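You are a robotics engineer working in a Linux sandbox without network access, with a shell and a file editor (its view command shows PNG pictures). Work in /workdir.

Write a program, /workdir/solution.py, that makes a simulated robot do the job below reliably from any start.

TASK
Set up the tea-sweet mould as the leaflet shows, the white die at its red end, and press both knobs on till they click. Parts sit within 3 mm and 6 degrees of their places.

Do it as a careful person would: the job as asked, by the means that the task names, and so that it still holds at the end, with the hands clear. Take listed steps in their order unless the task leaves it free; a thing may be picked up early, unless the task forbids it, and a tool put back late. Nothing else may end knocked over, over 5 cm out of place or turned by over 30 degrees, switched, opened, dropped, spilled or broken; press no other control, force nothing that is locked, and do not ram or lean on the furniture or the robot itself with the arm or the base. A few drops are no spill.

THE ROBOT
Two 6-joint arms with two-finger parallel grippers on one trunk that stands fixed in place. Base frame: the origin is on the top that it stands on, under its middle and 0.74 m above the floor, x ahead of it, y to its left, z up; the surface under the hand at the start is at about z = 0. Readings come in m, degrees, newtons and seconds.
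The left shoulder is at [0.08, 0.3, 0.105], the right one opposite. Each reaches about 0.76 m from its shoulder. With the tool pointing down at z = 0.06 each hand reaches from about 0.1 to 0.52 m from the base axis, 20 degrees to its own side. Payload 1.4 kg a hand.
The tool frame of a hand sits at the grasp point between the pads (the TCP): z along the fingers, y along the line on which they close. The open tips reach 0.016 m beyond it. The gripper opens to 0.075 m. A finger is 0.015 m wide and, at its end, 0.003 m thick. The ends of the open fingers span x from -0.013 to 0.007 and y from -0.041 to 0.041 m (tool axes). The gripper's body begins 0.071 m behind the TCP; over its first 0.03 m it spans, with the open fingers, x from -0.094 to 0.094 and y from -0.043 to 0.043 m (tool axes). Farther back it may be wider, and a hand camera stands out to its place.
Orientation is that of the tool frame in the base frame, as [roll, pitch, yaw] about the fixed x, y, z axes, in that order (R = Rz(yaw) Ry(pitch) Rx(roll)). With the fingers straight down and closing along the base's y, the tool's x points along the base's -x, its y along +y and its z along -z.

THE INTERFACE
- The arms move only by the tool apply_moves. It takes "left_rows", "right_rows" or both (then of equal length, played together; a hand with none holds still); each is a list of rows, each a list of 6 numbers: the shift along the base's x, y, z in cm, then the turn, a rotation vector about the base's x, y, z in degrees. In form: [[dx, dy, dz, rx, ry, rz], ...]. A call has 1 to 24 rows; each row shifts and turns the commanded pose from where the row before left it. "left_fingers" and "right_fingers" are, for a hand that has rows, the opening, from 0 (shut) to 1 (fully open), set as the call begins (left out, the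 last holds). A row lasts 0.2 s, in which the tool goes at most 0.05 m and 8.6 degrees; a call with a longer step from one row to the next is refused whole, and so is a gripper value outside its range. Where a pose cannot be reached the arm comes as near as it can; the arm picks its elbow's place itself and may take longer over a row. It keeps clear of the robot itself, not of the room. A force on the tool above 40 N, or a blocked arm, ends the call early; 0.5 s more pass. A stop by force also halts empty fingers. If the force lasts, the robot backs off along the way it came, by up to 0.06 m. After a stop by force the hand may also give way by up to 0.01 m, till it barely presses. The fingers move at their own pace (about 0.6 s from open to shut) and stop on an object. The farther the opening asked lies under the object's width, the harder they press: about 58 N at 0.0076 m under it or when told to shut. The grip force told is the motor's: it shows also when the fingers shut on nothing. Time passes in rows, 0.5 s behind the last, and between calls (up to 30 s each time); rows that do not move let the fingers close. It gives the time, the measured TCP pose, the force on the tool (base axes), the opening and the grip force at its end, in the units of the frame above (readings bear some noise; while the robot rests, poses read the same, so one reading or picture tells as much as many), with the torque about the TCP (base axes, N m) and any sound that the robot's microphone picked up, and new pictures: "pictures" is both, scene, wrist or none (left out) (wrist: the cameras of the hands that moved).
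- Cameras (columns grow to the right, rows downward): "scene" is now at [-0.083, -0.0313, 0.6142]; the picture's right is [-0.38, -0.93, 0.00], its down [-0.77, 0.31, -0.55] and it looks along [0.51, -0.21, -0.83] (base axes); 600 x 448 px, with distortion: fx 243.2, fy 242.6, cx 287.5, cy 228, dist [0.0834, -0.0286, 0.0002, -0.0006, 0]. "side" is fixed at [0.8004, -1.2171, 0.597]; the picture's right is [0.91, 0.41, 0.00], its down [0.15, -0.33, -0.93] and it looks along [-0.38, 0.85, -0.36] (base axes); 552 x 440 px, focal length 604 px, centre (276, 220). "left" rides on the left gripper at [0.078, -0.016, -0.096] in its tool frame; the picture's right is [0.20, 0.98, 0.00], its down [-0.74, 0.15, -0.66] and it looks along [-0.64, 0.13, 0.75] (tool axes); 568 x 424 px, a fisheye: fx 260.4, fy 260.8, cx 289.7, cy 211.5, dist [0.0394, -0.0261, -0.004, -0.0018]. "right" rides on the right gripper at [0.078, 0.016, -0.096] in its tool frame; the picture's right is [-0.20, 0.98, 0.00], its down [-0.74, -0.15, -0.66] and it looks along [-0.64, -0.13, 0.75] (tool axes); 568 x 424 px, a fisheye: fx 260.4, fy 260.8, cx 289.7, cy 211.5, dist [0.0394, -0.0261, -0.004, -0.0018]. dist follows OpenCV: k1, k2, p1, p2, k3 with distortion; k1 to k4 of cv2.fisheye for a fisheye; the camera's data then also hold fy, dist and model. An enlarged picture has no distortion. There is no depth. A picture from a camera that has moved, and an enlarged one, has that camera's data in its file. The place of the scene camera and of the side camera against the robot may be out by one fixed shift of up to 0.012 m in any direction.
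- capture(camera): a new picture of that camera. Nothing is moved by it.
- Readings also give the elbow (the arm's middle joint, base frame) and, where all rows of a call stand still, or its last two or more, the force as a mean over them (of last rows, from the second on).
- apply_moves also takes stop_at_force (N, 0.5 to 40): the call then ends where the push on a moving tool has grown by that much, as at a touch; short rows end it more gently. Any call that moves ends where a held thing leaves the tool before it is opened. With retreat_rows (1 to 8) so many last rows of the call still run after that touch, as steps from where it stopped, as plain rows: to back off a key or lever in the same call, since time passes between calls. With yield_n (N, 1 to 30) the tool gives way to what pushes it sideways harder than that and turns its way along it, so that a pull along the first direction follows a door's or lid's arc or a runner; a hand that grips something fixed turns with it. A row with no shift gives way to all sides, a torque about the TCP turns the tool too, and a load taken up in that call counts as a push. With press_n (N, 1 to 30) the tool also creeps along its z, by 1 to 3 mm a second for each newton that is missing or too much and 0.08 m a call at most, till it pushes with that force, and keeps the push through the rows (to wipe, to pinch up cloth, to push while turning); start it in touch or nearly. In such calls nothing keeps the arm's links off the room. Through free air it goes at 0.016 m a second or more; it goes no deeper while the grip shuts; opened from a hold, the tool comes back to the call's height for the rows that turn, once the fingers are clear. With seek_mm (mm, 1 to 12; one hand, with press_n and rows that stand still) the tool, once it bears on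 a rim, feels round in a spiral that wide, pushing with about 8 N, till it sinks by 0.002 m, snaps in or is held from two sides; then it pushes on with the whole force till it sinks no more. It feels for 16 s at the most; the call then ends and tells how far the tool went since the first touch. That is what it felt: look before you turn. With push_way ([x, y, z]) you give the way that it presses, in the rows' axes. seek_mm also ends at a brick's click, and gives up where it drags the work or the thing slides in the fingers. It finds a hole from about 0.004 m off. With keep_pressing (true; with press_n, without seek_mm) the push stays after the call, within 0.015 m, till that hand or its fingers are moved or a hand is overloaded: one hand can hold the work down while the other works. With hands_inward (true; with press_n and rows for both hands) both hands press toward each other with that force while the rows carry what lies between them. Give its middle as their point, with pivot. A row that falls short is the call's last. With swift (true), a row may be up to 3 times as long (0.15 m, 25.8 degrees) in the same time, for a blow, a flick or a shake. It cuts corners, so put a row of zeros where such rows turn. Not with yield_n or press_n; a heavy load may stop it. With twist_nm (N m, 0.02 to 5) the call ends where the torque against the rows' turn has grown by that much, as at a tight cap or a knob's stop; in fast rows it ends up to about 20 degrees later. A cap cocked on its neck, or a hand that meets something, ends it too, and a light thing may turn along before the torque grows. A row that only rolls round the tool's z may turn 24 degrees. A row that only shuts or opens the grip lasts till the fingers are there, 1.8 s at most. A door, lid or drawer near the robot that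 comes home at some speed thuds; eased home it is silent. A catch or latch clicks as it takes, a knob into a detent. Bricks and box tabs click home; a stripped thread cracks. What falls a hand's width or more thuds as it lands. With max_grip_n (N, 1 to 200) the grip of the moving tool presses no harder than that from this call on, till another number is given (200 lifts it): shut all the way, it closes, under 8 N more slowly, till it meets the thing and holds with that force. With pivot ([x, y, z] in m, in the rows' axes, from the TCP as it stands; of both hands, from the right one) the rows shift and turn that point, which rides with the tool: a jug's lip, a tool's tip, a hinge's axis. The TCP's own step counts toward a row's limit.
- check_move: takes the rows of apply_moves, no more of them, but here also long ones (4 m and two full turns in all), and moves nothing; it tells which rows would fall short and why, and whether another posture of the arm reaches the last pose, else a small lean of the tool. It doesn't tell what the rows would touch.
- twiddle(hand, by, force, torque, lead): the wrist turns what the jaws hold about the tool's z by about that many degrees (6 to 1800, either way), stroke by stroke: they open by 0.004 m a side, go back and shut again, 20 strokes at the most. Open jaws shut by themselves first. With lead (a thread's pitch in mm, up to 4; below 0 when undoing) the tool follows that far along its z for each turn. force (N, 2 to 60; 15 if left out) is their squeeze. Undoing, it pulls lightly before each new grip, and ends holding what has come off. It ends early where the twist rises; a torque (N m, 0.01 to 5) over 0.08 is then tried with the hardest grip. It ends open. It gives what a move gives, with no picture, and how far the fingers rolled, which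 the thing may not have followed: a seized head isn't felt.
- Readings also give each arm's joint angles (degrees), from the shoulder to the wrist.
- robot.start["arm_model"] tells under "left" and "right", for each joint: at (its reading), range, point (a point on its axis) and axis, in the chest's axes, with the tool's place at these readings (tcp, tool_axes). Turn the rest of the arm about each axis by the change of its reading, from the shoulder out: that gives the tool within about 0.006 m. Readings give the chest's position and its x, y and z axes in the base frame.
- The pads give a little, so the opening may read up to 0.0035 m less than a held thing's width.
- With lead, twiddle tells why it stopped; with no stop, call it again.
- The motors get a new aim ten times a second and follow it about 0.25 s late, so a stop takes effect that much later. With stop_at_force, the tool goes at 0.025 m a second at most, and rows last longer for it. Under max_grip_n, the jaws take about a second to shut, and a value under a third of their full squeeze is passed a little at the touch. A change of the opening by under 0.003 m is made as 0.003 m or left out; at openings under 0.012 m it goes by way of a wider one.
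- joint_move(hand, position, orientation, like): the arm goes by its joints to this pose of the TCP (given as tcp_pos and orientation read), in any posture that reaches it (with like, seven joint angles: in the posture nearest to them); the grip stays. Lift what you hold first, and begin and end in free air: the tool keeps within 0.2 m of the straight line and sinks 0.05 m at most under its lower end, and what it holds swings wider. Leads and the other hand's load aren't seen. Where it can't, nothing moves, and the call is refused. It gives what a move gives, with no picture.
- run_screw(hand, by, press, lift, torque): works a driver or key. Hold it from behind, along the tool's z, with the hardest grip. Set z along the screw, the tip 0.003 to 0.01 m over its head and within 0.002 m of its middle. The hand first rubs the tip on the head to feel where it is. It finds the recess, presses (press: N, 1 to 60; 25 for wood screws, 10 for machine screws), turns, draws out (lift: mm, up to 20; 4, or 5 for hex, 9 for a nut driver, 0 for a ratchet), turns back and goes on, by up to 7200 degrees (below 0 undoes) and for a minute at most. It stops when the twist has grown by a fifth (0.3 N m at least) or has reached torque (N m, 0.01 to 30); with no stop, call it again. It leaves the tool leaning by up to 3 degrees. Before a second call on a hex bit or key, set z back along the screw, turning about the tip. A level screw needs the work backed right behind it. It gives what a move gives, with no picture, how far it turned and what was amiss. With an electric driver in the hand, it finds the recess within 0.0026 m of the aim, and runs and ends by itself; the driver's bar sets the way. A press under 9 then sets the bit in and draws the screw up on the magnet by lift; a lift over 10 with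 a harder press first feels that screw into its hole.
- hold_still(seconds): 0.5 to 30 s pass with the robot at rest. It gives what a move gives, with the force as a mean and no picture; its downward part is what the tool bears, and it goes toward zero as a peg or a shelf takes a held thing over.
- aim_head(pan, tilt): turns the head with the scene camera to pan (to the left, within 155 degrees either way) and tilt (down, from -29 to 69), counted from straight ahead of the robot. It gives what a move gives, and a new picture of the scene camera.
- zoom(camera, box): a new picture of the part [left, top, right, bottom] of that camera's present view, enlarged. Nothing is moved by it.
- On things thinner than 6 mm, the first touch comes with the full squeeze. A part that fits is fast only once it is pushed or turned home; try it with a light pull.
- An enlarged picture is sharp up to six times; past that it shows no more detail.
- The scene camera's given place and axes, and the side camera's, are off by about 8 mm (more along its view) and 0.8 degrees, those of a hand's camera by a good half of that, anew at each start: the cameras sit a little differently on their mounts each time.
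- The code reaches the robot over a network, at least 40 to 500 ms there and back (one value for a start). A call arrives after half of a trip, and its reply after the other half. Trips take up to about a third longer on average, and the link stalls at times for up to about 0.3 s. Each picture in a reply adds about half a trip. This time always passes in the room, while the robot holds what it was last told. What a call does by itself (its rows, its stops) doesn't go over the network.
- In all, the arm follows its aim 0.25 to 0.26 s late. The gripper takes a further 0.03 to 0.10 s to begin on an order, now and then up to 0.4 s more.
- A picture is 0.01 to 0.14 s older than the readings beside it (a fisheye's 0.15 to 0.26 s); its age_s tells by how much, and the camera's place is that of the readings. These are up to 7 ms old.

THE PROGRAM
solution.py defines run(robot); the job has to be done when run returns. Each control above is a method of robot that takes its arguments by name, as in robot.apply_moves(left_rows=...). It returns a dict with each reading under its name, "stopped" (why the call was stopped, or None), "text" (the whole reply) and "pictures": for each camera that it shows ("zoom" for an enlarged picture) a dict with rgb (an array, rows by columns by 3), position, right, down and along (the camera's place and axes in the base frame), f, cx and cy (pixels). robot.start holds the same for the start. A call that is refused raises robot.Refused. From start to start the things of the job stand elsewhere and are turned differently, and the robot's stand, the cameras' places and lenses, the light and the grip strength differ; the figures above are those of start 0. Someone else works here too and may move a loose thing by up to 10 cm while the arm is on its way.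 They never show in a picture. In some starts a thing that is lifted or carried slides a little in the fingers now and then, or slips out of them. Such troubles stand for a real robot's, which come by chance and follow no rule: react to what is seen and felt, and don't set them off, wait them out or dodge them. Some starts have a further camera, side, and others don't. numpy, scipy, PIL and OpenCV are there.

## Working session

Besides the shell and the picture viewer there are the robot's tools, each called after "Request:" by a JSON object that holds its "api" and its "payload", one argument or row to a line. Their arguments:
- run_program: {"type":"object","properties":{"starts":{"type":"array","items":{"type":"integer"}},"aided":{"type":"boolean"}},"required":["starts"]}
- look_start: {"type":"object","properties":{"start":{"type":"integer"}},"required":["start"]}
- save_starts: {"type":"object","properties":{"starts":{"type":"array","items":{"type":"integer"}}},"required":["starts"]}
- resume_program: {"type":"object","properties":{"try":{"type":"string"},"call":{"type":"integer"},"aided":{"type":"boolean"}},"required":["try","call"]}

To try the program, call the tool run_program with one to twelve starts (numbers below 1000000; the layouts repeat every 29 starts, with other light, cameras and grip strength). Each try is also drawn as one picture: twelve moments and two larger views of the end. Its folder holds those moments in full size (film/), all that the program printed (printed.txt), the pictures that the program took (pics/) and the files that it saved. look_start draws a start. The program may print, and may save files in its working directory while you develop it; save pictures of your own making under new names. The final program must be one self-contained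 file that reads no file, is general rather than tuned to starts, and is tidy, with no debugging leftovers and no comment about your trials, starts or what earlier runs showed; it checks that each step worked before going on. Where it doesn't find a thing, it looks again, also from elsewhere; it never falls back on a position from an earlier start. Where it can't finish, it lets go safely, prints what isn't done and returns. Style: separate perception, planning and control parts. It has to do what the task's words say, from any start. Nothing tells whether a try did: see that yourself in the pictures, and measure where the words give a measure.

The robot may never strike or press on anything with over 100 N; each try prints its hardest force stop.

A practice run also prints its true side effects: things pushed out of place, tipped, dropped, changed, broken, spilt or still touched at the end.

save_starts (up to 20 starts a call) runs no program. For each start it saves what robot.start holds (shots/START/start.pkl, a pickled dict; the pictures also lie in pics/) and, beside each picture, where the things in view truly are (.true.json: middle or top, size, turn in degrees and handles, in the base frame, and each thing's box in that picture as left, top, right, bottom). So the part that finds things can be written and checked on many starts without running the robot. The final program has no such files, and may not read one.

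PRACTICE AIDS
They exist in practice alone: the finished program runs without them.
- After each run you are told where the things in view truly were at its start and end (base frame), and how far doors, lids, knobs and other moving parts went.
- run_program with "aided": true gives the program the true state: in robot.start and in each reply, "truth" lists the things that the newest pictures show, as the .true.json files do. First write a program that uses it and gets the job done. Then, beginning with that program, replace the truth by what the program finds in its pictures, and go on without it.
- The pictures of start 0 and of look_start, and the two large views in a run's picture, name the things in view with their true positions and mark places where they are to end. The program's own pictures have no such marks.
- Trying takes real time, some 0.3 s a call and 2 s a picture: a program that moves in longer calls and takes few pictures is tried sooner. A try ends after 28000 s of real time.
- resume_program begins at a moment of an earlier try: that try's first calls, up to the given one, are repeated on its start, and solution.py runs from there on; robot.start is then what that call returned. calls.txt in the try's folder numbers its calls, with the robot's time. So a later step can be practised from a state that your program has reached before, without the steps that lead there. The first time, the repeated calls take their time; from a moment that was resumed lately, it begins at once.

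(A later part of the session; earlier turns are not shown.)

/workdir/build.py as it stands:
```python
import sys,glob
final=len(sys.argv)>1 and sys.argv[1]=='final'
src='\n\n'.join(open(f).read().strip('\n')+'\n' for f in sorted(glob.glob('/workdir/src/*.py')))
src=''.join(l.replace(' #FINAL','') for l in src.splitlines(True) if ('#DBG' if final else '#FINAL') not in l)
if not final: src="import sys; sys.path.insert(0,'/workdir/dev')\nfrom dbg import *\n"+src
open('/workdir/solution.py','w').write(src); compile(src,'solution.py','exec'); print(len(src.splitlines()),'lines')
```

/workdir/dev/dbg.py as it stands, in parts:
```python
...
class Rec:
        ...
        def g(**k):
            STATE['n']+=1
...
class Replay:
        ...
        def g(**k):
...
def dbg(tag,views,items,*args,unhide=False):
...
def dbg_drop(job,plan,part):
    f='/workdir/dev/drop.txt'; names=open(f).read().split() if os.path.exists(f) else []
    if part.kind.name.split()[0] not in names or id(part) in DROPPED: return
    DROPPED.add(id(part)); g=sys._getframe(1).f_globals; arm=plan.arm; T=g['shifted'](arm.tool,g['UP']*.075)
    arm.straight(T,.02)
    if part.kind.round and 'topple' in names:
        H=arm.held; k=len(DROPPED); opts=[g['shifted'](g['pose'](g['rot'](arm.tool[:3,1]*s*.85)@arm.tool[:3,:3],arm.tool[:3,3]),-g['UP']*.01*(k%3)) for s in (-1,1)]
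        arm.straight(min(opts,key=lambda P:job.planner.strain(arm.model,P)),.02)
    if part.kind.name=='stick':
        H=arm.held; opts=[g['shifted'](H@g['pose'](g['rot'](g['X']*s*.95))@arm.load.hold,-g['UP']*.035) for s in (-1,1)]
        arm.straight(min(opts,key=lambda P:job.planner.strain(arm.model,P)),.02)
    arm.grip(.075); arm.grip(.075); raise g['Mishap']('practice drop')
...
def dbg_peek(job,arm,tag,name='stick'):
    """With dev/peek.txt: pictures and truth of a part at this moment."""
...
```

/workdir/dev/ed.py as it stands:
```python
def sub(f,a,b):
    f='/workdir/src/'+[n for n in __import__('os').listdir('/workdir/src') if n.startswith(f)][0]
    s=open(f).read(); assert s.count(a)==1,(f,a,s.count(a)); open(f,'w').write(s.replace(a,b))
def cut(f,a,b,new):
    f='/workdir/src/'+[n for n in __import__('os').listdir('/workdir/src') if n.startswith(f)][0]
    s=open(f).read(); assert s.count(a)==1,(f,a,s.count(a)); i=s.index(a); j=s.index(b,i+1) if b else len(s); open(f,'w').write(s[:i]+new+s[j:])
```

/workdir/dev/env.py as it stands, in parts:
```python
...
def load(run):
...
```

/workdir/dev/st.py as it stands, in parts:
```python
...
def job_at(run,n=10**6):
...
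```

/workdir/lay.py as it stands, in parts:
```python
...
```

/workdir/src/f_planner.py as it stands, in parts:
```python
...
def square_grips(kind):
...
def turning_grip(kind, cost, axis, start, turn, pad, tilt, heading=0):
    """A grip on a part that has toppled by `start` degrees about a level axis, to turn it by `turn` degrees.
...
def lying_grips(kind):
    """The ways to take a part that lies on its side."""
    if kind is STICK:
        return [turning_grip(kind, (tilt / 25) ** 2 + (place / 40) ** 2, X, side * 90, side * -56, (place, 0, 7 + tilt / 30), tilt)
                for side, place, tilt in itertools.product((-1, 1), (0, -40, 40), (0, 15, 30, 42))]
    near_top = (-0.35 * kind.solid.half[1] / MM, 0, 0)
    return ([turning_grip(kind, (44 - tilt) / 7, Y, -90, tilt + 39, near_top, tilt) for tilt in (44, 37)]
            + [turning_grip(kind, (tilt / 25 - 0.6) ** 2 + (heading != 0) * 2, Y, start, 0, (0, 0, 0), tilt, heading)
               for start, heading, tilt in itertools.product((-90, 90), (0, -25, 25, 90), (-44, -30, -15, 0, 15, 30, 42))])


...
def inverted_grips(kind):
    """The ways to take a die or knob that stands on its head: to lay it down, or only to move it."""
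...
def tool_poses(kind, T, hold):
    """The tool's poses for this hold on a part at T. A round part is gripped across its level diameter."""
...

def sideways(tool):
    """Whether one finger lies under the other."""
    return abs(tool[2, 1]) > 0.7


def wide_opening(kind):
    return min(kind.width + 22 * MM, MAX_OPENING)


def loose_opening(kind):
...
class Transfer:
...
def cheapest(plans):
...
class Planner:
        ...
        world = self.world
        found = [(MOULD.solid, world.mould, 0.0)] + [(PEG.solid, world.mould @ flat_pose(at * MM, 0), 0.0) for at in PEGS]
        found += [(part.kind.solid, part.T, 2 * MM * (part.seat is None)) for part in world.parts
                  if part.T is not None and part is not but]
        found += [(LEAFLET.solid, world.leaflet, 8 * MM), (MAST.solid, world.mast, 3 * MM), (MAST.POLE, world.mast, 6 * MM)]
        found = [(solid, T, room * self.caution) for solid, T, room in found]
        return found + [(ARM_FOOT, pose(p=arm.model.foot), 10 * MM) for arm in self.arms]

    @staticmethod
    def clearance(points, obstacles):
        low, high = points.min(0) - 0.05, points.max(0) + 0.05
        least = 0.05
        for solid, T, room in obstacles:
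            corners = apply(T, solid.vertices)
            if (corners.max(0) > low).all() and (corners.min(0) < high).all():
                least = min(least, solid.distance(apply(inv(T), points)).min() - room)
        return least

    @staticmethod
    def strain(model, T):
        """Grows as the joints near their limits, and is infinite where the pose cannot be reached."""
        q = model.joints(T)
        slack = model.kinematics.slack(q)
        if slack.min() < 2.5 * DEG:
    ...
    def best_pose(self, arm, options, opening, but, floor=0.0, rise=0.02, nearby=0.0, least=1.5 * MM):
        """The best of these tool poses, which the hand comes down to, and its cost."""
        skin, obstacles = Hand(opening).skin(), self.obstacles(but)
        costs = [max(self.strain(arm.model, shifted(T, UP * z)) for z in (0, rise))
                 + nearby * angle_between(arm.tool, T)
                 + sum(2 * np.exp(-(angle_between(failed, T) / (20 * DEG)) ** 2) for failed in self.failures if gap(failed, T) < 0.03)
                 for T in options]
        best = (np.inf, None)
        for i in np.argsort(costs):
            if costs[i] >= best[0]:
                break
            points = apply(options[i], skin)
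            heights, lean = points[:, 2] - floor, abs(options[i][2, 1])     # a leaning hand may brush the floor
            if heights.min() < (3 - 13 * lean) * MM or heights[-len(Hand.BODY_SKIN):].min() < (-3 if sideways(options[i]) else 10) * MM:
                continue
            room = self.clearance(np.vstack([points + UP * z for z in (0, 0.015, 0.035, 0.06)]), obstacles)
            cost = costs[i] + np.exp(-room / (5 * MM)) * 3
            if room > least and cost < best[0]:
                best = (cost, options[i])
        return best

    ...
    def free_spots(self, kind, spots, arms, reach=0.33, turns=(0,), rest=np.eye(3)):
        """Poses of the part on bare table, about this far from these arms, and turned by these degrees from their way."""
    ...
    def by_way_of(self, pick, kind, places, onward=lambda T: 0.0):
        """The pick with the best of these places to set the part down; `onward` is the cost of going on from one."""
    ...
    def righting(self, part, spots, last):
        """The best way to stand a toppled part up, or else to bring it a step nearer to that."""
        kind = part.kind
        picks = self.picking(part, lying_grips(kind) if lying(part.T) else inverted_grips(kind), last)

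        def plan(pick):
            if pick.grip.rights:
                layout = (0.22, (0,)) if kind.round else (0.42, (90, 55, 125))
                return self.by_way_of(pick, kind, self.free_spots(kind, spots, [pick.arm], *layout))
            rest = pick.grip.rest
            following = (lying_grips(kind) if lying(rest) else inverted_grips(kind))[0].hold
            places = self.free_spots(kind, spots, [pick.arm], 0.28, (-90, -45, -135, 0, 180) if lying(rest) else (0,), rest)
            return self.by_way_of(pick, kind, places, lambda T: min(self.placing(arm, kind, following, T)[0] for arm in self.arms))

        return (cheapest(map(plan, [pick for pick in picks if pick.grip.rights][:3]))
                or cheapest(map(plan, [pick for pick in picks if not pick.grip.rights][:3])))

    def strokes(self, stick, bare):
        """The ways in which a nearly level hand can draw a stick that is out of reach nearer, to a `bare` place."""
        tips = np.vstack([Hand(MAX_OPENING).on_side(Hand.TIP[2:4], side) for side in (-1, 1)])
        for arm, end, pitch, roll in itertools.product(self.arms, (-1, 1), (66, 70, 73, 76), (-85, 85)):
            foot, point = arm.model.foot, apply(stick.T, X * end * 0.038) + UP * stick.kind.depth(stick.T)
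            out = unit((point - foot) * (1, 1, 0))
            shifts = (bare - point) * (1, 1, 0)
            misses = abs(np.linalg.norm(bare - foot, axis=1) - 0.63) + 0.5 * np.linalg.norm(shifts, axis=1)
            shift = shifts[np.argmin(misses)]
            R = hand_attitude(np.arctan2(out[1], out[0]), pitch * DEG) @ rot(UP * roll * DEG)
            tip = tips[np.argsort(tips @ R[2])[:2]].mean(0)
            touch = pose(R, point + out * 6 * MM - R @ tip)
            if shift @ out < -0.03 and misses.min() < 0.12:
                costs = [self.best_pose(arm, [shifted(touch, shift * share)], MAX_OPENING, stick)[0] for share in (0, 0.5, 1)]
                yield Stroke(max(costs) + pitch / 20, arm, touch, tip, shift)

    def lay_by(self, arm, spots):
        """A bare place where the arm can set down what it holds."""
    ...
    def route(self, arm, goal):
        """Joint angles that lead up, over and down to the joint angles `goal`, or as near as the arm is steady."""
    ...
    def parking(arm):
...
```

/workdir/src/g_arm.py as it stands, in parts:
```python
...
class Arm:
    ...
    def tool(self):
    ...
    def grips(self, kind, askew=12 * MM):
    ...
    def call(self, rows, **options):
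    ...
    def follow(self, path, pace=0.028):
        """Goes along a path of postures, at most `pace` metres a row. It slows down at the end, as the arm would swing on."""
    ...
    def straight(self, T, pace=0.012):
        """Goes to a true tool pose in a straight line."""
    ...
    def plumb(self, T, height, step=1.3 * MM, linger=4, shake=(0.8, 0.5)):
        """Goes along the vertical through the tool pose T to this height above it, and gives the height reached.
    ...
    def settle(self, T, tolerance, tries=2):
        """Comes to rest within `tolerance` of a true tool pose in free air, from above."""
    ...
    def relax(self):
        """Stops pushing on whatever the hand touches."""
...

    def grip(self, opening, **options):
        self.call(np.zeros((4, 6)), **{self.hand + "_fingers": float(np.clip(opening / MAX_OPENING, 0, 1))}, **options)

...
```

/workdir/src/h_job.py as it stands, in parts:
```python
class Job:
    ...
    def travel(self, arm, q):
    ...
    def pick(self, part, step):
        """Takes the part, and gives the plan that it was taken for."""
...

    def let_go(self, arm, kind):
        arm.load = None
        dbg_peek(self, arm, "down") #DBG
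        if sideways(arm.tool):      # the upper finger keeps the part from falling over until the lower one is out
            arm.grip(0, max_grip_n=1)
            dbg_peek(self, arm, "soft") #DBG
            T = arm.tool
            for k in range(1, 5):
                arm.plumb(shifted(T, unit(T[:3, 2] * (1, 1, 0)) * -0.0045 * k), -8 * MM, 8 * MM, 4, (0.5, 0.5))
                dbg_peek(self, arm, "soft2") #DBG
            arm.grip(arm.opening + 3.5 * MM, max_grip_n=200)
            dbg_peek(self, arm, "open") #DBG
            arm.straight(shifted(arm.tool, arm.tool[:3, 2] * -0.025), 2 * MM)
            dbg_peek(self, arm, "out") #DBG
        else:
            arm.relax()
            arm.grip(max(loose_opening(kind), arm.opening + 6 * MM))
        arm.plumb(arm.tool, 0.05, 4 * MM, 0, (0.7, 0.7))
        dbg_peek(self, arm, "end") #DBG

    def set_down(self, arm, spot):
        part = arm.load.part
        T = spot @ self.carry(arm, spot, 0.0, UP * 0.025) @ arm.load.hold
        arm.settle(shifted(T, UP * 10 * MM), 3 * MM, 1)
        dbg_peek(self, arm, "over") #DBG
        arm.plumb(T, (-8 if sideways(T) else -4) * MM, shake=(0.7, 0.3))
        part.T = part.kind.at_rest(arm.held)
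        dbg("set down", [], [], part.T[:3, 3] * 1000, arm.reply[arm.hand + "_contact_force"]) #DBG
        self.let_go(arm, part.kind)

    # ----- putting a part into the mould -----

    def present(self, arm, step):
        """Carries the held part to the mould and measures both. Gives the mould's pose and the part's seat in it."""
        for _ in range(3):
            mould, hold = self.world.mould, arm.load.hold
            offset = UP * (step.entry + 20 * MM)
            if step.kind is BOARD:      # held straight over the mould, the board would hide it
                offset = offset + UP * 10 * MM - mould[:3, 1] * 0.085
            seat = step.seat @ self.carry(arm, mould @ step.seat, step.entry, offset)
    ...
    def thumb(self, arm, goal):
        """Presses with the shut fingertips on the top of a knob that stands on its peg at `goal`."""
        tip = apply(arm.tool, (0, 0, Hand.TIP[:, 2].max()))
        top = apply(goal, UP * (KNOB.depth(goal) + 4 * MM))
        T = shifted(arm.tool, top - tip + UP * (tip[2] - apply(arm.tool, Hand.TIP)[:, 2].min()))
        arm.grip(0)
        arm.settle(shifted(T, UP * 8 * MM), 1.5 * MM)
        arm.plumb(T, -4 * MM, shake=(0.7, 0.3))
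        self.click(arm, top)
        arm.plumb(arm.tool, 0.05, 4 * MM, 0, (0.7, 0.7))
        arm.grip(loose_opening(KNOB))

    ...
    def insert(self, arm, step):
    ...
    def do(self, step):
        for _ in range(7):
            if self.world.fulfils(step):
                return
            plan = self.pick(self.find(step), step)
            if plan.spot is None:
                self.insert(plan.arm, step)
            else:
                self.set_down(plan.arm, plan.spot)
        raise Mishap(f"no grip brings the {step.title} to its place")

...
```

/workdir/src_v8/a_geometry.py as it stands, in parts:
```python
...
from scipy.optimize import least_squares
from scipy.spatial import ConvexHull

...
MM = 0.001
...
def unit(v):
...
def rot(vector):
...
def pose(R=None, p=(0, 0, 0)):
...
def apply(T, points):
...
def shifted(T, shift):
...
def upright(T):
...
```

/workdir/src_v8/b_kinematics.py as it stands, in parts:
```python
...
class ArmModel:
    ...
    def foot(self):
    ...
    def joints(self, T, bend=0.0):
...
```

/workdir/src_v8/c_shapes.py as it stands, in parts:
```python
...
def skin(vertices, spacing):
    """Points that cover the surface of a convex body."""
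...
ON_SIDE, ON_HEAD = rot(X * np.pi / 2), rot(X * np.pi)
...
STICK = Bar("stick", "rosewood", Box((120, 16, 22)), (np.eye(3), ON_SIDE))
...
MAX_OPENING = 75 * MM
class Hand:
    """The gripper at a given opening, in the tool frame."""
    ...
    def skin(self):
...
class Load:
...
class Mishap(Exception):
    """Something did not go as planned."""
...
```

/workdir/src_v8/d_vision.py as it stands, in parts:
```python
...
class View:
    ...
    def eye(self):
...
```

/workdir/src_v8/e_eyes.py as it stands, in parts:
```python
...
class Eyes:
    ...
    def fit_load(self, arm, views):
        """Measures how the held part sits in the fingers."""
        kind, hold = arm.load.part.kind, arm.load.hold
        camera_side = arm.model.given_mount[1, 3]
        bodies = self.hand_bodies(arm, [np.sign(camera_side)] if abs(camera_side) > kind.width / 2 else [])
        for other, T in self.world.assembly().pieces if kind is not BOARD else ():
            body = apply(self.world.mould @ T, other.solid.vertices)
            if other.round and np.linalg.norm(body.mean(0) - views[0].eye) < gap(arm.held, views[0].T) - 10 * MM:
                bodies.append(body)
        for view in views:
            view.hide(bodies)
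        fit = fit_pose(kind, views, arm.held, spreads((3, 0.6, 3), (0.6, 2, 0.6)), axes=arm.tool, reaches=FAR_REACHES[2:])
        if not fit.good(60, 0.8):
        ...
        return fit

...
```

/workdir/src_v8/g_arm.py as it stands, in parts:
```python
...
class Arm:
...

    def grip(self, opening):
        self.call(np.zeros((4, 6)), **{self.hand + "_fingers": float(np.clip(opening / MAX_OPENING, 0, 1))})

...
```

```bash
cd /workdir; grep "peek\|set down\|grip:" runs/032_start266/dbg.txt
```

```text
[155 289s] grip: 20.8 56.2 [ 1.34 -1.16  1.52]
[162 301s] peek over: [(array([ 359., -553.,   23.]), 35, -77.0)] tool [ 384.4  -530.22   32.93] [ 0.19 -0.8  -0.57] [-0.13  0.55 -0.82] 20.8 [-2.7, -0.4, 0.4]
[163 306s] set down: [ 351.91 -556.68    9.55] [0.0, 0.9, 2.3]
[167 306s] peek down: [(array([ 361., -555.,   13.]), 34, -77.0)] tool [ 386.16 -532.6    22.35] [ 0.19 -0.81 -0.55] [-0.13  0.54 -0.83] 20.8 [0.0, 0.9, 2.3]
[172 308s] peek soft: [(array([ 361., -555.,   13.]), 34, -78.0)] tool [ 385.3  -533.78   21.7 ] [ 0.19 -0.81 -0.55] [-0.12  0.54 -0.84] 21.8 [-1.0, 0.3, -0.4]
[177 313s] peek soft2: [(array([ 361., -554.,   13.]), 32, -78.0)] tool [ 386.6  -532.     20.81] [ 0.19 -0.83 -0.53] [-0.11  0.52 -0.85] 21.8 [-3.0, -0.9, 3.1]
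[182 316s] peek soft2: [(array([ 361., -551.,   13.]), 32, -79.0)] tool [ 386.58 -528.72   20.83] [ 0.19 -0.83 -0.53] [-0.11  0.52 -0.85] 21.8 [-0.7, -1.4, 1.2]
[187 318s] peek soft2: [(array([ 360., -548.,   13.]), 32, -79.0)] tool [ 385.87 -525.63   20.83] [ 0.19 -0.83 -0.52] [-0.11  0.51 -0.85] 21.8 [2.6, -1.1, 0.7]
[192 322s] peek soft2: [(array([ 359., -543.,   13.]), 31, -79.0)] tool [ 384.44 -520.49   20.83] [ 0.19 -0.83 -0.52] [-0.11  0.51 -0.85] 21.8 [-2.5, -1.1, 1.1]
[197 324s] peek open: [(array([ 358., -541.,   13.]), 22, -80.0)] tool [ 384.65 -520.78   20.89] [ 0.19 -0.83 -0.52] [-0.11  0.51 -0.85] 25.6 [0.6, -1.3, 0.7]
[202 328s] peek out: [(array([ 358., -536.,   11.]), 0, -80.0)] tool [ 380.99 -502.94   29.  ] [ 0.19 -0.83 -0.53] [-0.12  0.51 -0.85] 25.8 [1.9, -1.7, -2.6]
[207 332s] peek end: [(array([ 358., -536.,   11.]), 0, -80.0)] tool [ 381.02 -503.76   73.13] [ 0.18 -0.83 -0.53] [-0.13  0.51 -0.85] 25.8 [1.5, -0.5, -2.8]
```

```bash
cd /workdir; cat > /tmp/e.py <<'E'
from ed import *
cut('h_','''        if sideways(arm.tool):      # the upper''','''        else:
            arm.relax()''','''        if sideways(arm.tool):      # a part on its edge must not get a jolt, and the lower finger has to come out
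            back = unit(arm.tool[:3, 2] * (1, 1, 0)) * -1
            arm.grip(0, max_grip_n=1)
            arm.plumb(shifted(arm.tool, back * 5 * MM), -8 * MM, 8 * MM, 4, (0.5, 0.2))
            dbg_peek(self, arm, "soft") #DBG
            arm.grip(arm.opening + 3.5 * MM, max_grip_n=200)
            dbg_peek(self, arm, "open") #DBG
            arm.straight(shifted(arm.tool, back * 0.025), 2 * MM)
            dbg_peek(self, arm, "out") #DBG
''')
sub('f_','side * -56, (place, 0, 7 + tilt / 30), tilt)','side * -58, (place, 0, 7.5 + tilt / 30), tilt)')
sub('f_','''(-3 if sideways(options[i]) else 10) * MM:''','''10 * MM:''')
E
cd dev; PYTHONPATH=. python /tmp/e.py; cd ..; python build.py; python - <<'E'
s=open('dev/dbg.py').read()
s=s.replace("g['rot'](g['X']*s*.95))@arm.load.hold,-g['UP']*.035)","g['rot'](g['X']*s*1.15))@arm.load.hold,-g['UP']*.04)")
open('dev/dbg.py','w').write(s)
E
echo many > dev/peek.txt; echo stick > dev/drop.txt; echo 9 > dev/stop.txt; rm dev/resume.txt
```

```text
2337 lines
```

Request:
{"api": "run_program", "payload": {
  "starts": [266,261,262,273],
  "aided": true
}}

```text
start 266: the program ran to its end; ended at 285 s after 168 calls; force stops 0; side effects: none; picture: runs/033_start266/film.png
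truly, at the start (base frame, m): sweet mould base middle [0.277, -0.092, 0.038], turned -90.0 degrees; rest stick middle [0.486, -0.339, 0.011], turned 87.0 degrees; rest stick middle [0.313, -0.379, 0.018], turned 0.0 degrees; white flower die middle [0.359, 0.178, 0.027], turned -87.0 degrees; yellow flower die middle [0.294, 0.239, 0.027], turned -87.0 degrees; green flower die middle [0.421, 0.181, 0.027], turned -87.0 degrees; pink flower die middle [0.163, 0.092, 0.02], turned 110.0 degrees; blue flower die middle [0.418, 0.245, 0.027], turned -87.0 degrees; black flower die middle [0.356, 0.242, 0.027], turned -87.0 degrees; six-hole board middle [0.387, -0.07, 0.01], turned -87.0 degrees; wooden knob middle [0.234, -0.318, 0.02], turned 37.0 degrees; wooden knob middle [0.249, -0.411, 0.02], turned -90.0 degrees; die tray middle [0.358, 0.21, 0.006], turned -87.0 degrees; fittings tray middle [0.303, -0.379, 0.006], turned -90.0 degrees; tea-sweet mould leaflet middle [0.592, -0.08, 0.133], turned -86.0 degrees
truly, at the end (base frame, m): sweet mould base middle [0.277, -0.092, 0.038], turned -90.0 degrees; rest stick middle [0.278, -0.228, 0.033], turned 90.0 degrees; rest stick middle [0.277, 0.043, 0.033], turned 90.0 degrees; white flower die middle [0.359, 0.178, 0.027], turned -87.0 degrees; yellow flower die middle [0.294, 0.239, 0.027], turned -87.0 degrees; green flower die middle [0.421, 0.181, 0.027], turned -87.0 degrees; pink flower die middle [0.163, 0.092, 0.02], turned 110.0 degrees; blue flower die middle [0.418, 0.245, 0.027], turned -87.0 degrees; black flower die middle [0.356, 0.242, 0.027], turned -87.0 degrees; six-hole board middle [0.387, -0.07, 0.01], turned -87.0 degrees; wooden knob middle [0.235, -0.319, 0.02], turned 37.0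 degrees; wooden knob middle [0.249, -0.412, 0.02], turned -89.0 degrees; fittings tray middle [0.304, -0.379, 0.006], turned -90.0 degrees; die tray middle [0.358, 0.21, 0.006], turned -87.0 degrees
Trouble: practice drop
Trouble: practice drop
TRUTH stick 1.4, stick 0.0, six-hole 120.5, knob 97.8, knob 172.3, white 184.5, yellow 268.7, green 290.4, pink 235.1, blue 424.2, black 446.1
Not done: white die, yellow die, green die, pink die, blue die, black die, six-hole board, knob at the red end, knob at the plain end

start 261: the program ran to its end; ended at 438 s after 235 calls; force stops 0; side effects: none; picture: runs/033_start261/film.png
truly, at the start (base frame, m): sweet mould base middle [0.27, -0.15, 0.038], turned -94.0 degrees; rest stick middle [0.519, -0.445, 0.011], turned -50.0 degrees; rest stick middle [0.339, -0.449, 0.018], turned 2.0 degrees; white flower die middle [0.337, 0.134, 0.027], turned -91.0 degrees; yellow flower die middle [0.276, 0.199, 0.027], turned -91.0 degrees; green flower die middle [0.467, 0.05, 0.02], turned -44.0 degrees; pink flower die middle [0.275, 0.135, 0.027], turned -91.0 degrees; blue flower die middle [0.4, 0.197, 0.027], turned -91.0 degrees; black flower die middle [0.338, 0.198, 0.027], turned -91.0 degrees; six-hole board middle [0.37, -0.143, 0.01], turned -90.0 degrees; wooden knob middle [0.273, -0.42, 0.02], turned -88.0 degrees; wooden knob middle [0.275, -0.484, 0.02], turned -88.0 degrees; fittings tray middle [0.329, -0.449, 0.006], turned -88.0 degrees; die tray middle [0.337, 0.166, 0.006], turned -91.0 degrees
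truly, at the end (base frame, m): sweet mould base middle [0.27, -0.15, 0.038], turned -94.0 degrees; rest stick middle [0.261, -0.285, 0.033], turned -94.0 degrees; rest stick middle [0.281, -0.015, 0.033], turned 86.0 degrees; white flower die middle [0.337, 0.134, 0.027], turned -91.0 degrees; yellow flower die middle [0.276, 0.199, 0.027], turned -91.0 degrees; green flower die middle [0.467, 0.05, 0.02], turned -44.0 degrees; pink flower die middle [0.275, 0.135, 0.027], turned -91.0 degrees; blue flower die middle [0.4, 0.197, 0.027], turned -91.0 degrees; black flower die middle [0.338, 0.198, 0.027], turned -91.0 degrees; six-hole board middle [0.372, -0.146, 0.01], turned -89.0 degrees; wooden knob middle [0.275, -0.42, 0.02], turned -88.0 degrees; wooden knob middle [0.278, -0.484, 0.02], turned -87.0 degrees; fittings tray middle [0.331, -0.45, 0.006], turned -88.0 degrees
Trouble: practice drop
Trouble: practice drop
Trouble: the hand has no room to set the stick down
TRUTH stick 0.5 tilt 180, stick 1.6, six-hole 111.2, knob 125.5, knob 184.6, white 189.1, yellow 286.3, green 265.6, pink 306.1, blue 431.4, black 459.1
Not done: white die, yellow die, green die, pink die, blue die, black die, six-hole board, knob at the red end, knob at the plain end

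start 262: the program ran to its end; ended at 379 s after 203 calls; force stops 0; side effects: none; picture: runs/033_start262/film.png
truly, at the start (base frame, m): sweet mould base middle [0.293, -0.14, 0.038], turned -89.0 degrees; rest stick middle [0.452, -0.306, 0.011], turned 180.0 degrees; rest stick middle [0.318, -0.448, 0.018], turned 11.0 degrees; white flower die middle [0.334, 0.135, 0.027], turned -96.0 degrees; yellow flower die middle [0.279, 0.205, 0.027], turned -96.0 degrees; green flower die middle [0.486, 0.104, 0.02], turned -49.0 degrees; pink flower die middle [0.272, 0.142, 0.027], turned -96.0 degrees; blue flower die middle [0.589, 0.141, 0.02], turned 63.0 degrees; black flower die middle [0.341, 0.199, 0.027], turned -96.0 degrees; six-hole board middle [0.39, -0.14, 0.01], turned -90.0 degrees; wooden knob middle [0.248, -0.429, 0.02], turned -79.0 degrees; wooden knob middle [0.261, -0.492, 0.02], turned -79.0 degrees; die tray middle [0.337, 0.167, 0.006], turned -96.0 degrees; fittings tray middle [0.308, -0.45, 0.006], turned -79.0 degrees; tea-sweet mould leaflet middle [0.6, -0.175, 0.133], turned -97.0 degrees
truly, at the end (base frame, m): sweet mould base middle [0.293, -0.14, 0.038], turned -89.0 degrees; rest stick middle [0.292, -0.005, 0.033], turned 91.0 degrees; rest stick middle [0.295, -0.276, 0.033], turned 91.0 degrees; white flower die middle [0.334, 0.135, 0.027], turned -96.0 degrees; yellow flower die middle [0.279, 0.205, 0.027], turned -96.0 degrees; green flower die middle [0.486, 0.104, 0.02], turned -49.0 degrees; pink flower die middle [0.272, 0.142, 0.027], turned -96.0 degrees; blue flower die middle [0.589, 0.141, 0.02], turned 63.0 degrees; black flower die middle [0.341, 0.199, 0.027], turned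 -96.0 degrees; six-hole board middle [0.391, -0.14, 0.01], turned -89.0 degrees; wooden knob middle [0.248, -0.429, 0.02], turned -78.0 degrees; wooden knob middle [0.261, -0.493, 0.02], turned -78.0 degrees; fittings tray middle [0.308, -0.45, 0.006], turned -78.0 degrees; die tray middle [0.337, 0.167, 0.006], turned -96.0 degrees
Trouble: practice drop
Trouble: practice drop
TRUTH stick 1.4, stick 1.1, six-hole 107.4, knob 149.1, knob 204.4, white 175.6, yellow 282.4, green 295.6, pink 303.9, blue 453.4, black 446.5
Not done: white die, yellow die, green die, pink die, blue die, black die, six-hole board, knob at the red end, knob at the plain end

start 273: the program ran to its end; ended at 1420 s after 963 calls; force stops 0; side effects: none; picture: runs/033_start273/film.png
truly, at the start (base frame, m): sweet mould base middle [0.285, -0.133, 0.038], turned -88.0 degrees; rest stick middle [0.402, -0.43, 0.018], turned 3.0 degrees; rest stick middle [0.347, -0.433, 0.018], turned 3.0 degrees; white flower die middle [0.34, 0.128, 0.027], turned -90.0 degrees; yellow flower die middle [0.278, 0.192, 0.027], turned -90.0 degrees; green flower die middle [0.438, 0.071, 0.02], turned -55.0 degrees; pink flower die middle [0.278, 0.128, 0.027], turned -90.0 degrees; blue flower die middle [0.519, 0.162, 0.02], turned 56.0 degrees; black flower die middle [0.34, 0.192, 0.027], turned -90.0 degrees; six-hole board middle [0.38, -0.144, 0.01], turned -92.0 degrees; wooden knob middle [0.253, -0.378, 0.02], turned 91.0 degrees; wooden knob middle [0.284, -0.468, 0.02], turned -87.0 degrees; die tray middle [0.34, 0.16, 0.006], turned -90.0 degrees; fittings tray middle [0.337, -0.433, 0.006], turned -87.0 degrees; tea-sweet mould leaflet middle [0.599, -0.116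, 0.133], turned -92.0 degrees
truly, at the end (base frame, m): sweet mould base middle [0.285, -0.133, 0.038], turned -88.0 degrees; rest stick middle [0.59, 0.364, 0.008], turned -137.0 degrees; rest stick middle [0.277, 0.001, 0.033], turned 92.0 degrees; white flower die middle [0.34, 0.128, 0.027], turned -90.0 degrees; yellow flower die middle [0.278, 0.192, 0.027], turned -90.0 degrees; green flower die middle [0.438, 0.071, 0.02], turned -55.0 degrees; pink flower die middle [0.278, 0.128, 0.027], turned -90.0 degrees; blue flower die middle [0.519, 0.162, 0.02], turned 56.0 degrees; black flower die middle [0.34, 0.192, 0.027], turned -90.0 degrees; six-hole board middle [0.38, -0.144, 0.01], turned -92.0 degrees; wooden knob middle [0.248, -0.376, 0.02], turned 91.0 degrees; wooden knob middle [0.281, -0.466, 0.02], turned -86.0 degrees; fittings tray middle [0.334, -0.431, 0.006], turned -87.0 degrees
truly, parts that move: brown mailer right inner wall turns from 90 (shut) to 0 (open) degrees: 0 at the start, 0 to 0 on the way, 0 at the end; brown mailer right front ear turns from 90 (shut) to 0 (open) degrees: -0 at the start, -0 to -0 on the way, -0 at the end; brown mailer front wall turns from 90 (shut) to 0 (open) degrees: 0 at the start, 0 to 0 on the way, 0 at the end; brown mailer left front ear turns from 90 (shut) to 0 (open) degrees: -0 at the start, -0 to -0 on the way, -0 at the end
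Trouble: practice drop
Trouble: practice drop
Trouble: something holds the right hand back
Trouble: something holds the right hand back
Trouble: no grip brings the rest stick at the plain end to its place
Trouble: no hand can take the stick
Trouble: no hand can take the stick
Trouble: no hand can take the stick
Trouble: no hand can take the stick
TRUTH stick 477.1 tilt 90, stick 3.4, six-hole 105.3, knob 109.7, knob 182.6, white 167.0, yellow 262.2, green 239.5, pink 282.2, blue 426.8, black 433.1
Not done: rest stick at the plain end, white die, yellow die, green die, pink die, blue die, black die, six-hole board, knob at the red end, knob at the plain end
```

```bash
cd /workdir; for d in runs/033*; do echo $d; grep "peek soft\|peek open\|peek out\|MISHAP" $d/dbg.txt | cut -c1-200; done
```

```text
runs/033_start261
[60 127s] MISHAP: Mishap('practice drop')
[126 246s] MISHAP: Mishap('practice drop')
[161 314s] MISHAP: Mishap('the hand has no room to set the stick down')
runs/033_start262
[60 122s] MISHAP: Mishap('practice drop')
[156 306s] MISHAP: Mishap('practice drop')
runs/033_start266
[60 119s] MISHAP: Mishap('practice drop')
[121 220s] MISHAP: Mishap('practice drop')
runs/033_start273
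[59 112s] MISHAP: Mishap('practice drop')
[118 201s] MISHAP: Mishap('practice drop')
[158 255s] peek soft: [(array([ 407., -613.,   14.]), 30, -8.0)] tool [ 388.28 -620.21   20.88] [ 0.85 -0.13 -0.51] [ 0.51 -0.05  0.86] 21.8 [0.8, -1.1, 1.4]
[163 257s] peek open: [(array([ 420., -615.,    8.]), 90, -7.0)] tool [ 389.39 -621.18   23.5 ] [ 0.86 -0.13 -0.5 ] [ 0.5  -0.05  0.87] 25.9 [0.3, 0.5, 2.2]
[168 262s] peek out: [(array([ 420., -615.,    8.]), 90, -7.0)] tool [ 368.18 -620.2    22.84] [ 0.86 -0.13 -0.49] [ 0.49 -0.04  0.87] 25.5 [2.9, -4.0, -0.9]
[207 322s] peek soft: [(array([ 541., -451.,   14.]), 30, 16.0)] tool [ 525.76 -468.23   20.09] [ 0.87 -0.03 -0.49] [0.48 0.16 0.86] 21.8 [-1.8, 1.1, -2.3]
[212 324s] peek open: [(array([ 556., -448.,    8.]), 90, -162.0)] tool [ 527.31 -468.23   23.03] [ 0.88 -0.02 -0.48] [0.47 0.16 0.87] 24.8 [0.0, -1.1, 1.5]
[217 329s] peek out: [(array([ 556., -448.,    8.]), 90, -162.0)] tool [ 506.38 -467.45   21.94] [ 0.88 -0.02 -0.48] [0.48 0.16 0.86] 24.8 [3.8, -1.4, -2.1]
[255 385s] peek soft: [(array([ 517., -512.,   14.]), 29, 8.0)] tool [ 490.99 -480.67   19.6 ] [ 0.87 -0.14 -0.48] [0.49 0.1  0.87] 21.8 [-0.5, 1.6, 0.8]
[260 387s] peek open: [(array([ 528., -511.,    8.]), 90, 9.0)] tool [ 491.5  -480.72   21.3 ] [ 0.87 -0.13 -0.47] [0.48 0.1  0.87] 25.5 [-0.4, 0.6, 1.5]
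[265 392s] peek out: [(array([ 528., -511.,    8.]), 90, 9.0)] tool [ 471.29 -477.64   22.32] [ 0.88 -0.14 -0.46] [0.48 0.09 0.87] 25.5 [4.1, -2.0, -1.7]
[290 444s] MISHAP: Mishap('something holds the right hand back')
[312 474s] peek soft: [(array([ 101., -529.,   14.]), 31, -172.0)] tool [ 114.66 -573.25   23.95] [-0.85 -0.12 -0.51] [ 0.5   0.08 -0.86] 21.8 [-3.4, 3.6, 2.6]
[317 477s] peek open: [(array([  92., -530.,    8.]), 90, 7.0)] tool [ 114.67 -573.76   24.54] [-0.86 -0.12 -0.5 ] [ 0.5   0.09 -0.86] 25.5 [-0.4, 1.0, 0.9]
[322 482s] peek out: [(array([  92., -530.,    8.]), 90, 7.0)] tool [ 137.14 -572.     26.82] [-0.85 -0.12 -0.51] [ 0.5   0.08 -0.86] 25.5 [-3.3, 2.6, 1.0]
[368 535s] peek soft: [(array([ 480., -552.,   13.]), 150, 3.0)] tool [ 459.31 -562.68   20.46] [ 0.86  0.04 -0.51] [0.51 0.03 0.86] 21.8 [-1.2, 2.8, 2.4]
[373 537s] peek open: [(array([ 492., -552.,    8.]), 90, 3.0)] tool [ 460.37 -561.87   22.64] [ 0.86  0.04 -0.5 ] [0.5  0.03 0.86] 25.9 [-0.3, 0.9, 1.6]
[378 542s] peek out: [(array([ 492., -552.,    8.]), 90, 3.0)] tool [ 439.42 -564.02   22.5 ] [ 0.87  0.04 -0.5 ] [0.5  0.04 0.87] 25.5 [3.6, -3.0, -1.4]
[402 592s] MISHAP: Mishap('something holds the right hand back')
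[422 615s] peek soft: [(array([ 175., -117.,   14.]), 150, -29.0)] tool [177.42 -76.9   21.01] [ 0.75 -0.42 -0.51] [-0.45  0.24 -0.86] 21.8 [0.3, -3.5, 3.5]
[427 617s] peek open: [(array([ 186., -124.,    8.]), 90, 150.0)] tool [178.01 -76.17  21.89] [ 0.76 -0.42 -0.5 ] [-0.45  0.24 -0.86] 25.5 [1.2, 0.3, 1.8]
[432 622s] peek out: [(array([ 186., -124.,    8.]), 90, 150.0)] tool [159.22 -63.99  24.33] [ 0.76 -0.41 -0.5 ] [-0.44  0.24 -0.86] 25.5 [2.5, -3.8, -0.4]
[480 686s] peek soft: [(array([ 433., -594.,   13.]), 149, -75.0)] tool [ 423.66 -584.25   21.78] [ 0.23 -0.83 -0.51] [-0.12  0.49 -0.86] 21.8 [0.0, -1.1, 2.4]
[485 688s] peek open: [(array([ 434., -600.,    8.]), 90, -76.0)] tool [ 423.81 -585.44   22.84] [ 0.23 -0.84 -0.5 ] [-0.12  0.49 -0.87] 25.9 [-1.6, 0.4, 1.0]
[490 693s] peek out: [(array([ 434., -600.,    8.]), 90, -76.0)] tool [ 420.37 -566.05   22.46] [ 0.23 -0.84 -0.49] [-0.11  0.48 -0.87] 25.5 [3.4, -2.6, -1.6]
[528 749s] peek soft: [(array([ 514., -510.,   14.]), 150, -61.0)] tool [ 499.76 -503.49   20.57] [ 0.64 -0.6  -0.48] [-0.23  0.45 -0.86] 21.8 [-2.5, -0.5, 2.8]
[533 751s] peek open: [(array([ 517., -517.,    8.]), 90, 119.0)] tool [ 500.04 -505.27   22.74] [ 0.64 -0.6  -0.48] [-0.22  0.45 -0.87] 25.9 [-0.1, 0.3, 1.2]
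[538 756s] peek out: [(array([ 517., -517.,    8.]), 90, 119.0)] tool [ 484.37 -490.32   21.86] [ 0.64 -0.6  -0.47] [-0.22  0.44 -0.87] 25.5 [4.0, -1.7, -1.6]
[573 810s] peek soft: [(array([ 450., -614.,   15.]), 150, -74.0)] tool [ 401.67 -616.57   21.1 ] [ 0.48 -0.73 -0.48] [-0.11  0.49 -0.86] 21.8 [-0.5, 0.2, 1.4]
[578 812s] peek open: [(array([ 453., -623.,    8.]), 90, 105.0)] tool [ 402.   -617.93   24.2 ] [ 0.48 -0.74 -0.47] [-0.1   0.48 -0.87] 25.5 [-0.9, -1.3, 2.3]
[583 817s] peek out: [(array([ 453., -623.,    8.]), 90, 105.0)] tool [ 390.65 -598.87   23.3 ] [ 0.48 -0.74 -0.46] [-0.1   0.48 -0.87] 25.5 [2.4, -3.4, -2.1]
[617 867s] peek soft: [(array([ 499., -520.,   16.]), 150, -62.0)] tool [ 451.46 -532.3    20.55] [ 0.62 -0.62 -0.48] [-0.21  0.46 -0.86] 21.8 [-4.4, -0.6, 3.1]
[622 868s] peek open: [(array([ 504., -529.,    8.]), 90, -54.0)] tool [ 453.71 -533.93   24.63] [ 0.63 -0.62 -0.47] [-0.2   0.45 -0.87] 25.5 [-1.1, 0.6, 0.9]
[627 874s] peek out: [(array([ 504., -529.,    8.]), 90, -54.0)] tool [ 439.76 -520.34   25.86] [ 0.64 -0.62 -0.46] [-0.2   0.44 -0.87] 25.5 [3.3, -2.3, -1.7]
[667 935s] peek soft: [(array([174., 183.,  14.]), 148, 43.0)] tool [159.12 170.02  22.24] [ 0.42  0.75 -0.51] [-0.39 -0.36 -0.85] 21.8 [-0.5, 4.4, -1.7]
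[672 937s] peek open: [(array([179., 188.,   8.]), 90, 43.0)] tool [159.77 171.26  25.06] [ 0.43  0.75 -0.5 ] [-0.39 -0.35 -0.85] 25.5 [0.2, 3.0, -1.8]
[677 942s] peek out: [(array([179., 188.,   8.]), 90, 43.0)] tool [156.56 164.7   31.31] [ 0.42  0.76 -0.5 ] [-0.39 -0.35 -0.85] 25.5 [0.9, 4.6, -2.3]
[716 1007s] peek soft: [(array([439., 356.,  13.]), 150, 44.0)] tool [450.51 309.7   18.32] [ 0.63  0.59 -0.51] [0.37 0.35 0.86] 21.8 [-3.6, 1.5, 2.3]
[721 1009s] peek open: [(array([447., 364.,   8.]), 90, -135.0)] tool [450.13 310.82  18.68] [ 0.63  0.6  -0.5 ] [0.37 0.34 0.87] 25.5 [-1.0, 1.5, 2.2]
[726 1014s] peek out: [(array([447., 364.,   8.]), 90, -135.0)] tool [437.39 295.93  19.33] [ 0.63  0.6  -0.49] [0.36 0.34 0.87] 25.5 [4.0, -0.6, -0.5]
[762 1066s] peek soft: [(array([578., 352.,  13.]), 149, 42.0)] tool [559.26 334.75  19.13] [ 0.66  0.55 -0.51] [0.38 0.35 0.86] 21.5 [-3.6, 0.9, 1.3]
[767 1068s] peek open: [(array([590., 364.,   8.]), 90, -137.0)] tool [558.77 334.76  19.51] [ 0.66  0.55 -0.51] [0.38 0.35 0.86] 24.4 [-0.1, 0.1, 0.9]
[772 1072s] peek out: [(array([590., 364.,   8.]), 90, -137.0)] tool [544.75 320.    18.29] [ 0.66  0.55 -0.5 ] [0.37 0.34 0.86] 24.4 [3.6, 0.6, -1.3]
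[777 1076s] MISHAP: Mishap('no grip brings the rest stick at the plain end to its place')
[796 1101s] MISHAP: Mishap('no hand can take the stick')
[809 1114s] MISHAP: Mishap('no hand can take the stick')
[833 1149s] MISHAP: Mishap('no hand can take the stick')
[960 1413s] MISHAP: Mishap('no hand can take the stick')
```

```bash
cd /workdir; cat > /tmp/e.py <<'E'
from ed import *
cut('h_','''    def let_go(self, arm, kind):''','''    def set_down(self''','''    @staticmethod
    def let_go(arm, kind):
        arm.load = None
        arm.relax()
        arm.grip(max(loose_opening(kind), arm.opening + 6 * MM))
        arm.plumb(arm.tool, 0.05, 4 * MM, 0, (0.7, 0.7))

''')
sub('h_','''        dbg_peek(self, arm, "over") #DBG
        arm.plumb(T, (-8 if sideways(T) else -4) * MM, shake=(0.7, 0.3))''','''        arm.plumb(T, -4 * MM, shake=(0.7, 0.3))''')
sub('h_','''    # ----- putting a part into the mould -----
''','''    def hand_over(self, giver):
        """Passes a stick that was taken on its side to the other hand, which sets it down upright."""
        giving, plan = self.planner.meeting(giver)
        taker, part = plan.arm, giver.load.part
        dbg("meeting", [], [], plan.cost, giving[:3, 3], plan.pick[:3, 3], np.degrees(giver.model.joints(giving)), np.degrees(taker.model.joints(plan.pick))) #DBG
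        self.travel(giver, giver.model.joints(giving))
        giver.settle(giving, 3 * MM, 1)
        try:
            taker.follow(self.planner.route(taker, taker.model.joints(backed_off(plan.pick))))
            taker.grip(wide_opening(STICK))
            taker.straight(plan.pick, 6 * MM)
            taker.settle(plan.pick, 3 * MM, 1)
            dbg_peek(self, taker, "meet") #DBG
            taker.grip(0)
            dbg_peek(self, taker, "both") #DBG
            if not taker.grips(STICK, 0):
                raise Mishap("the other hand missed the stick")
            self.active, taker.load, giver.load = taker, Load(part, plan.grip.hold), None
        finally:
            empty = giver if taker.load else taker
            empty.grip(wide_opening(STICK) + 6 * MM)
            empty.straight(backed_off(empty.tool), 6 * MM)
            empty.follow(self.planner.route(empty, self.planner.parking(empty)))
        dbg_peek(self, taker, "passed") #DBG
        self.set_down(taker, self.planner.lay_by(taker, self.eyes.spots))

    # ----- putting a part into the mould -----
''')
sub('h_','''            if plan.spot is None:
                self.insert(plan.arm, step)
            else:
                self.set_down(plan.arm, plan.spot)''','''            if plan.spot is not None:
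                self.set_down(plan.arm, plan.spot)
            elif plan.grip.rest is ON_SIDE:
                self.hand_over(plan.arm)
            else:
                self.insert(plan.arm, step)''')
sub('g_','''    def grip(self, opening, **options):
        self.call(np.zeros((4, 6)), **{self.hand + "_fingers": float(np.clip(opening / MAX_OPENING, 0, 1))}, **options)''','''    def grip(self, opening):
        self.call(np.zeros((4, 6)), **{self.hand + "_fingers": float(np.clip(opening / MAX_OPENING, 0, 1))})''')
cut('f_','''def sideways(tool):''','''def wide_opening''','''def backed_off(tool):
    return tool @ pose(p=(0, 0, -0.07))


''')
cut('f_','''        return [turning_grip(kind, (tilt / 25) ** 2 + (place / 40) ** 2, X''','''    near_top''','''        return [turning_grip(kind, (tilt / 25) ** 2 + 3 * (place == 0), X, side * 90, 0, (place, 0, 2 + tilt / 12), tilt)
                for side, place, tilt in itertools.product((-1, 1), (0, -32, 32, -46), (0, 15, 30, 42))]
''')
sub('f_','''        def plan(pick):
            if pick.grip.rights:
                layout = (0.22, (0,)) if kind.round else (0.42, (90, 55, 125))
                return self.by_way_of(pick, kind, self.free_spots(kind, spots, [pick.arm], *layout))
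''','''        if kind is STICK:       # it is passed to the other hand
            return cheapest(picks)

        def plan(pick):
            if pick.grip.rights:
                return self.by_way_of(pick, kind, self.free_spots(kind, spots, [pick.arm], 0.22))
''')
sub('f_','''else inverted_grips(kind), last)

        if kind is STICK:''','''else inverted_grips(kind), last)
        if kind is STICK:''')
sub('f_','''    def strokes(self, stick, bare):''','''    def meeting(self, giver):
        """Where a stick that is held on its side is best passed on: the giver's tool pose, and the other hand's pick.

        The stick points ahead, between the arms, and each hand leans halfway to its own side.
        """
        taker, hand, found = self.arms[giver is self.arms[0]], Hand(wide_opening(STICK)).skin(), []
        for ahead, flip in itertools.product((0.25, 0.31, 0.37), (0, np.pi)):
            stick = pose(rot(X * (np.sign(giver.model.foot[1]) * np.pi / 4 + flip)), (ahead, 0, 0.18))
            for giving in tool_poses(STICK, stick, giver.load.hold):
                effort, near = self.best_pose(giver, [giving], giver.opening, None)[0], KDTree(apply(giving, hand))
                for grip, rest in itertools.product(square_grips(STICK), (np.eye(3), ON_HEAD)):
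                    for T in tool_poses(STICK, stick @ pose(rest), grip.hold) if grip.cost < 1.5 else ():
                        room = near.query(apply(T, hand))[0].min()
                        cost = effort + self.best_pose(taker, [T], wide_opening(STICK), None)[0] + 20 * np.exp(-room / (12 * MM))
                        found.append((giving, Transfer(cost, taker, grip, T)))
        best = min(found, key=lambda option: option[1].cost)
        if best[1].cost > 12:
            raise Mishap("the hands have no room to pass the stick on")
        return best

    def strokes(self, stick, bare):''')
sub('a_','from scipy.spatial import ConvexHull','from scipy.spatial import ConvexHull, KDTree')
E
cd dev; PYTHONPATH=. python /tmp/e.py; cd ..; python build.py; cat dev/st.py; grep -n "heights, lean" -A2 src/f_planner.py
```

```text
2373 lines
"""job_at(run, n): the Job as it was at the last checkpoint up to call n."""
exec(open('/workdir/dev/env.py').read())
import os
from lay import things
class Fake:
    def __init__(s,st): s.start=st
def job_at(run,n=10**6):
    L=read_log(run); j=Job(Fake(L[0][2])); n=max(k for k in (int(f[:-4]) for f in os.listdir(f'runs/{run}/state')) if k<=n)
    st=pickle.load(open(f'runs/{run}/state/{n}.pkl','rb')); w=j.world; w.mould,w.leaflet=st['mould'],st['leaflet']; j.eyes.__dict__.update(st['eyes'])
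    for p,(T,seat) in zip(w.parts,st['parts']): p.T,p.seat=T,seat
    last=[r for _,_,r in L[:n+1] if 'right_tcp_pos' in r][-1]
    for a,d in zip(j.arms,st['arms']): a.model.__dict__.update(d['model']); a.__dict__.update(d['rest']); a.take(last)
    return j,j.steps[len(j.steps)-st['left']:],L
213:            heights, lean = points[:, 2] - floor, abs(options[i][2, 1])     # a leaning hand may brush the floor
214-            if heights.min() < (3 - 13 * lean) * MM or heights[-len(Hand.BODY_SKIN):].min() < 10 * MM:
215-                continue
```

```bash
cd /workdir; cat > /tmp/t.py <<'E'
exec(open('/workdir/dev/st.py').read())
import time
for run in ('025_start266','024_start294'):
    j,left,L=job_at(run)
    for a in j.arms:
        for g in lying_grips(STICK)[:16:1]+lying_grips(STICK)[16::5]:
            a.load=Load(j.world.parts[1],g.carried); a.opening=.021; t=time.time()
            try:
                G,p=j.planner.meeting(a); print(a.hand,(g.hold[:3,3]*1000).round(),round(p.cost,1),(G[:3,3]*1000).round(),(p.pick[:3,3]*1000).round(),G[:3,2],p.pick[:3,2],np.degrees(a.model.joints(G)).round(),np.degrees(p.arm.model.joints(p.pick)).round(),round(time.time()-t,1))
            except Mishap as e: print(a.hand,g.hold[:3,3]*1000,e)
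        a.load=None
    break
E
PYTHONPATH=dev:. python /tmp/t.py
```

```text
Traceback (most recent call last):
  File "/tmp/t.py", line 1, in <module>
    exec(open('/workdir/dev/st.py').read())
    ~~~~^^^^^^^^^^^^^^^^^^^^^^^^^^^^^^^^^^^
  File "<string>", line 2, in <module>
  File "<string>", line 3, in <module>
  File "/workdir/dev/dbg.py", line 2, in <module>
    import sys,os,pickle,time,json,glob,numpy as np,cv2
ModuleNotFoundError: No module named 'cv2'
```

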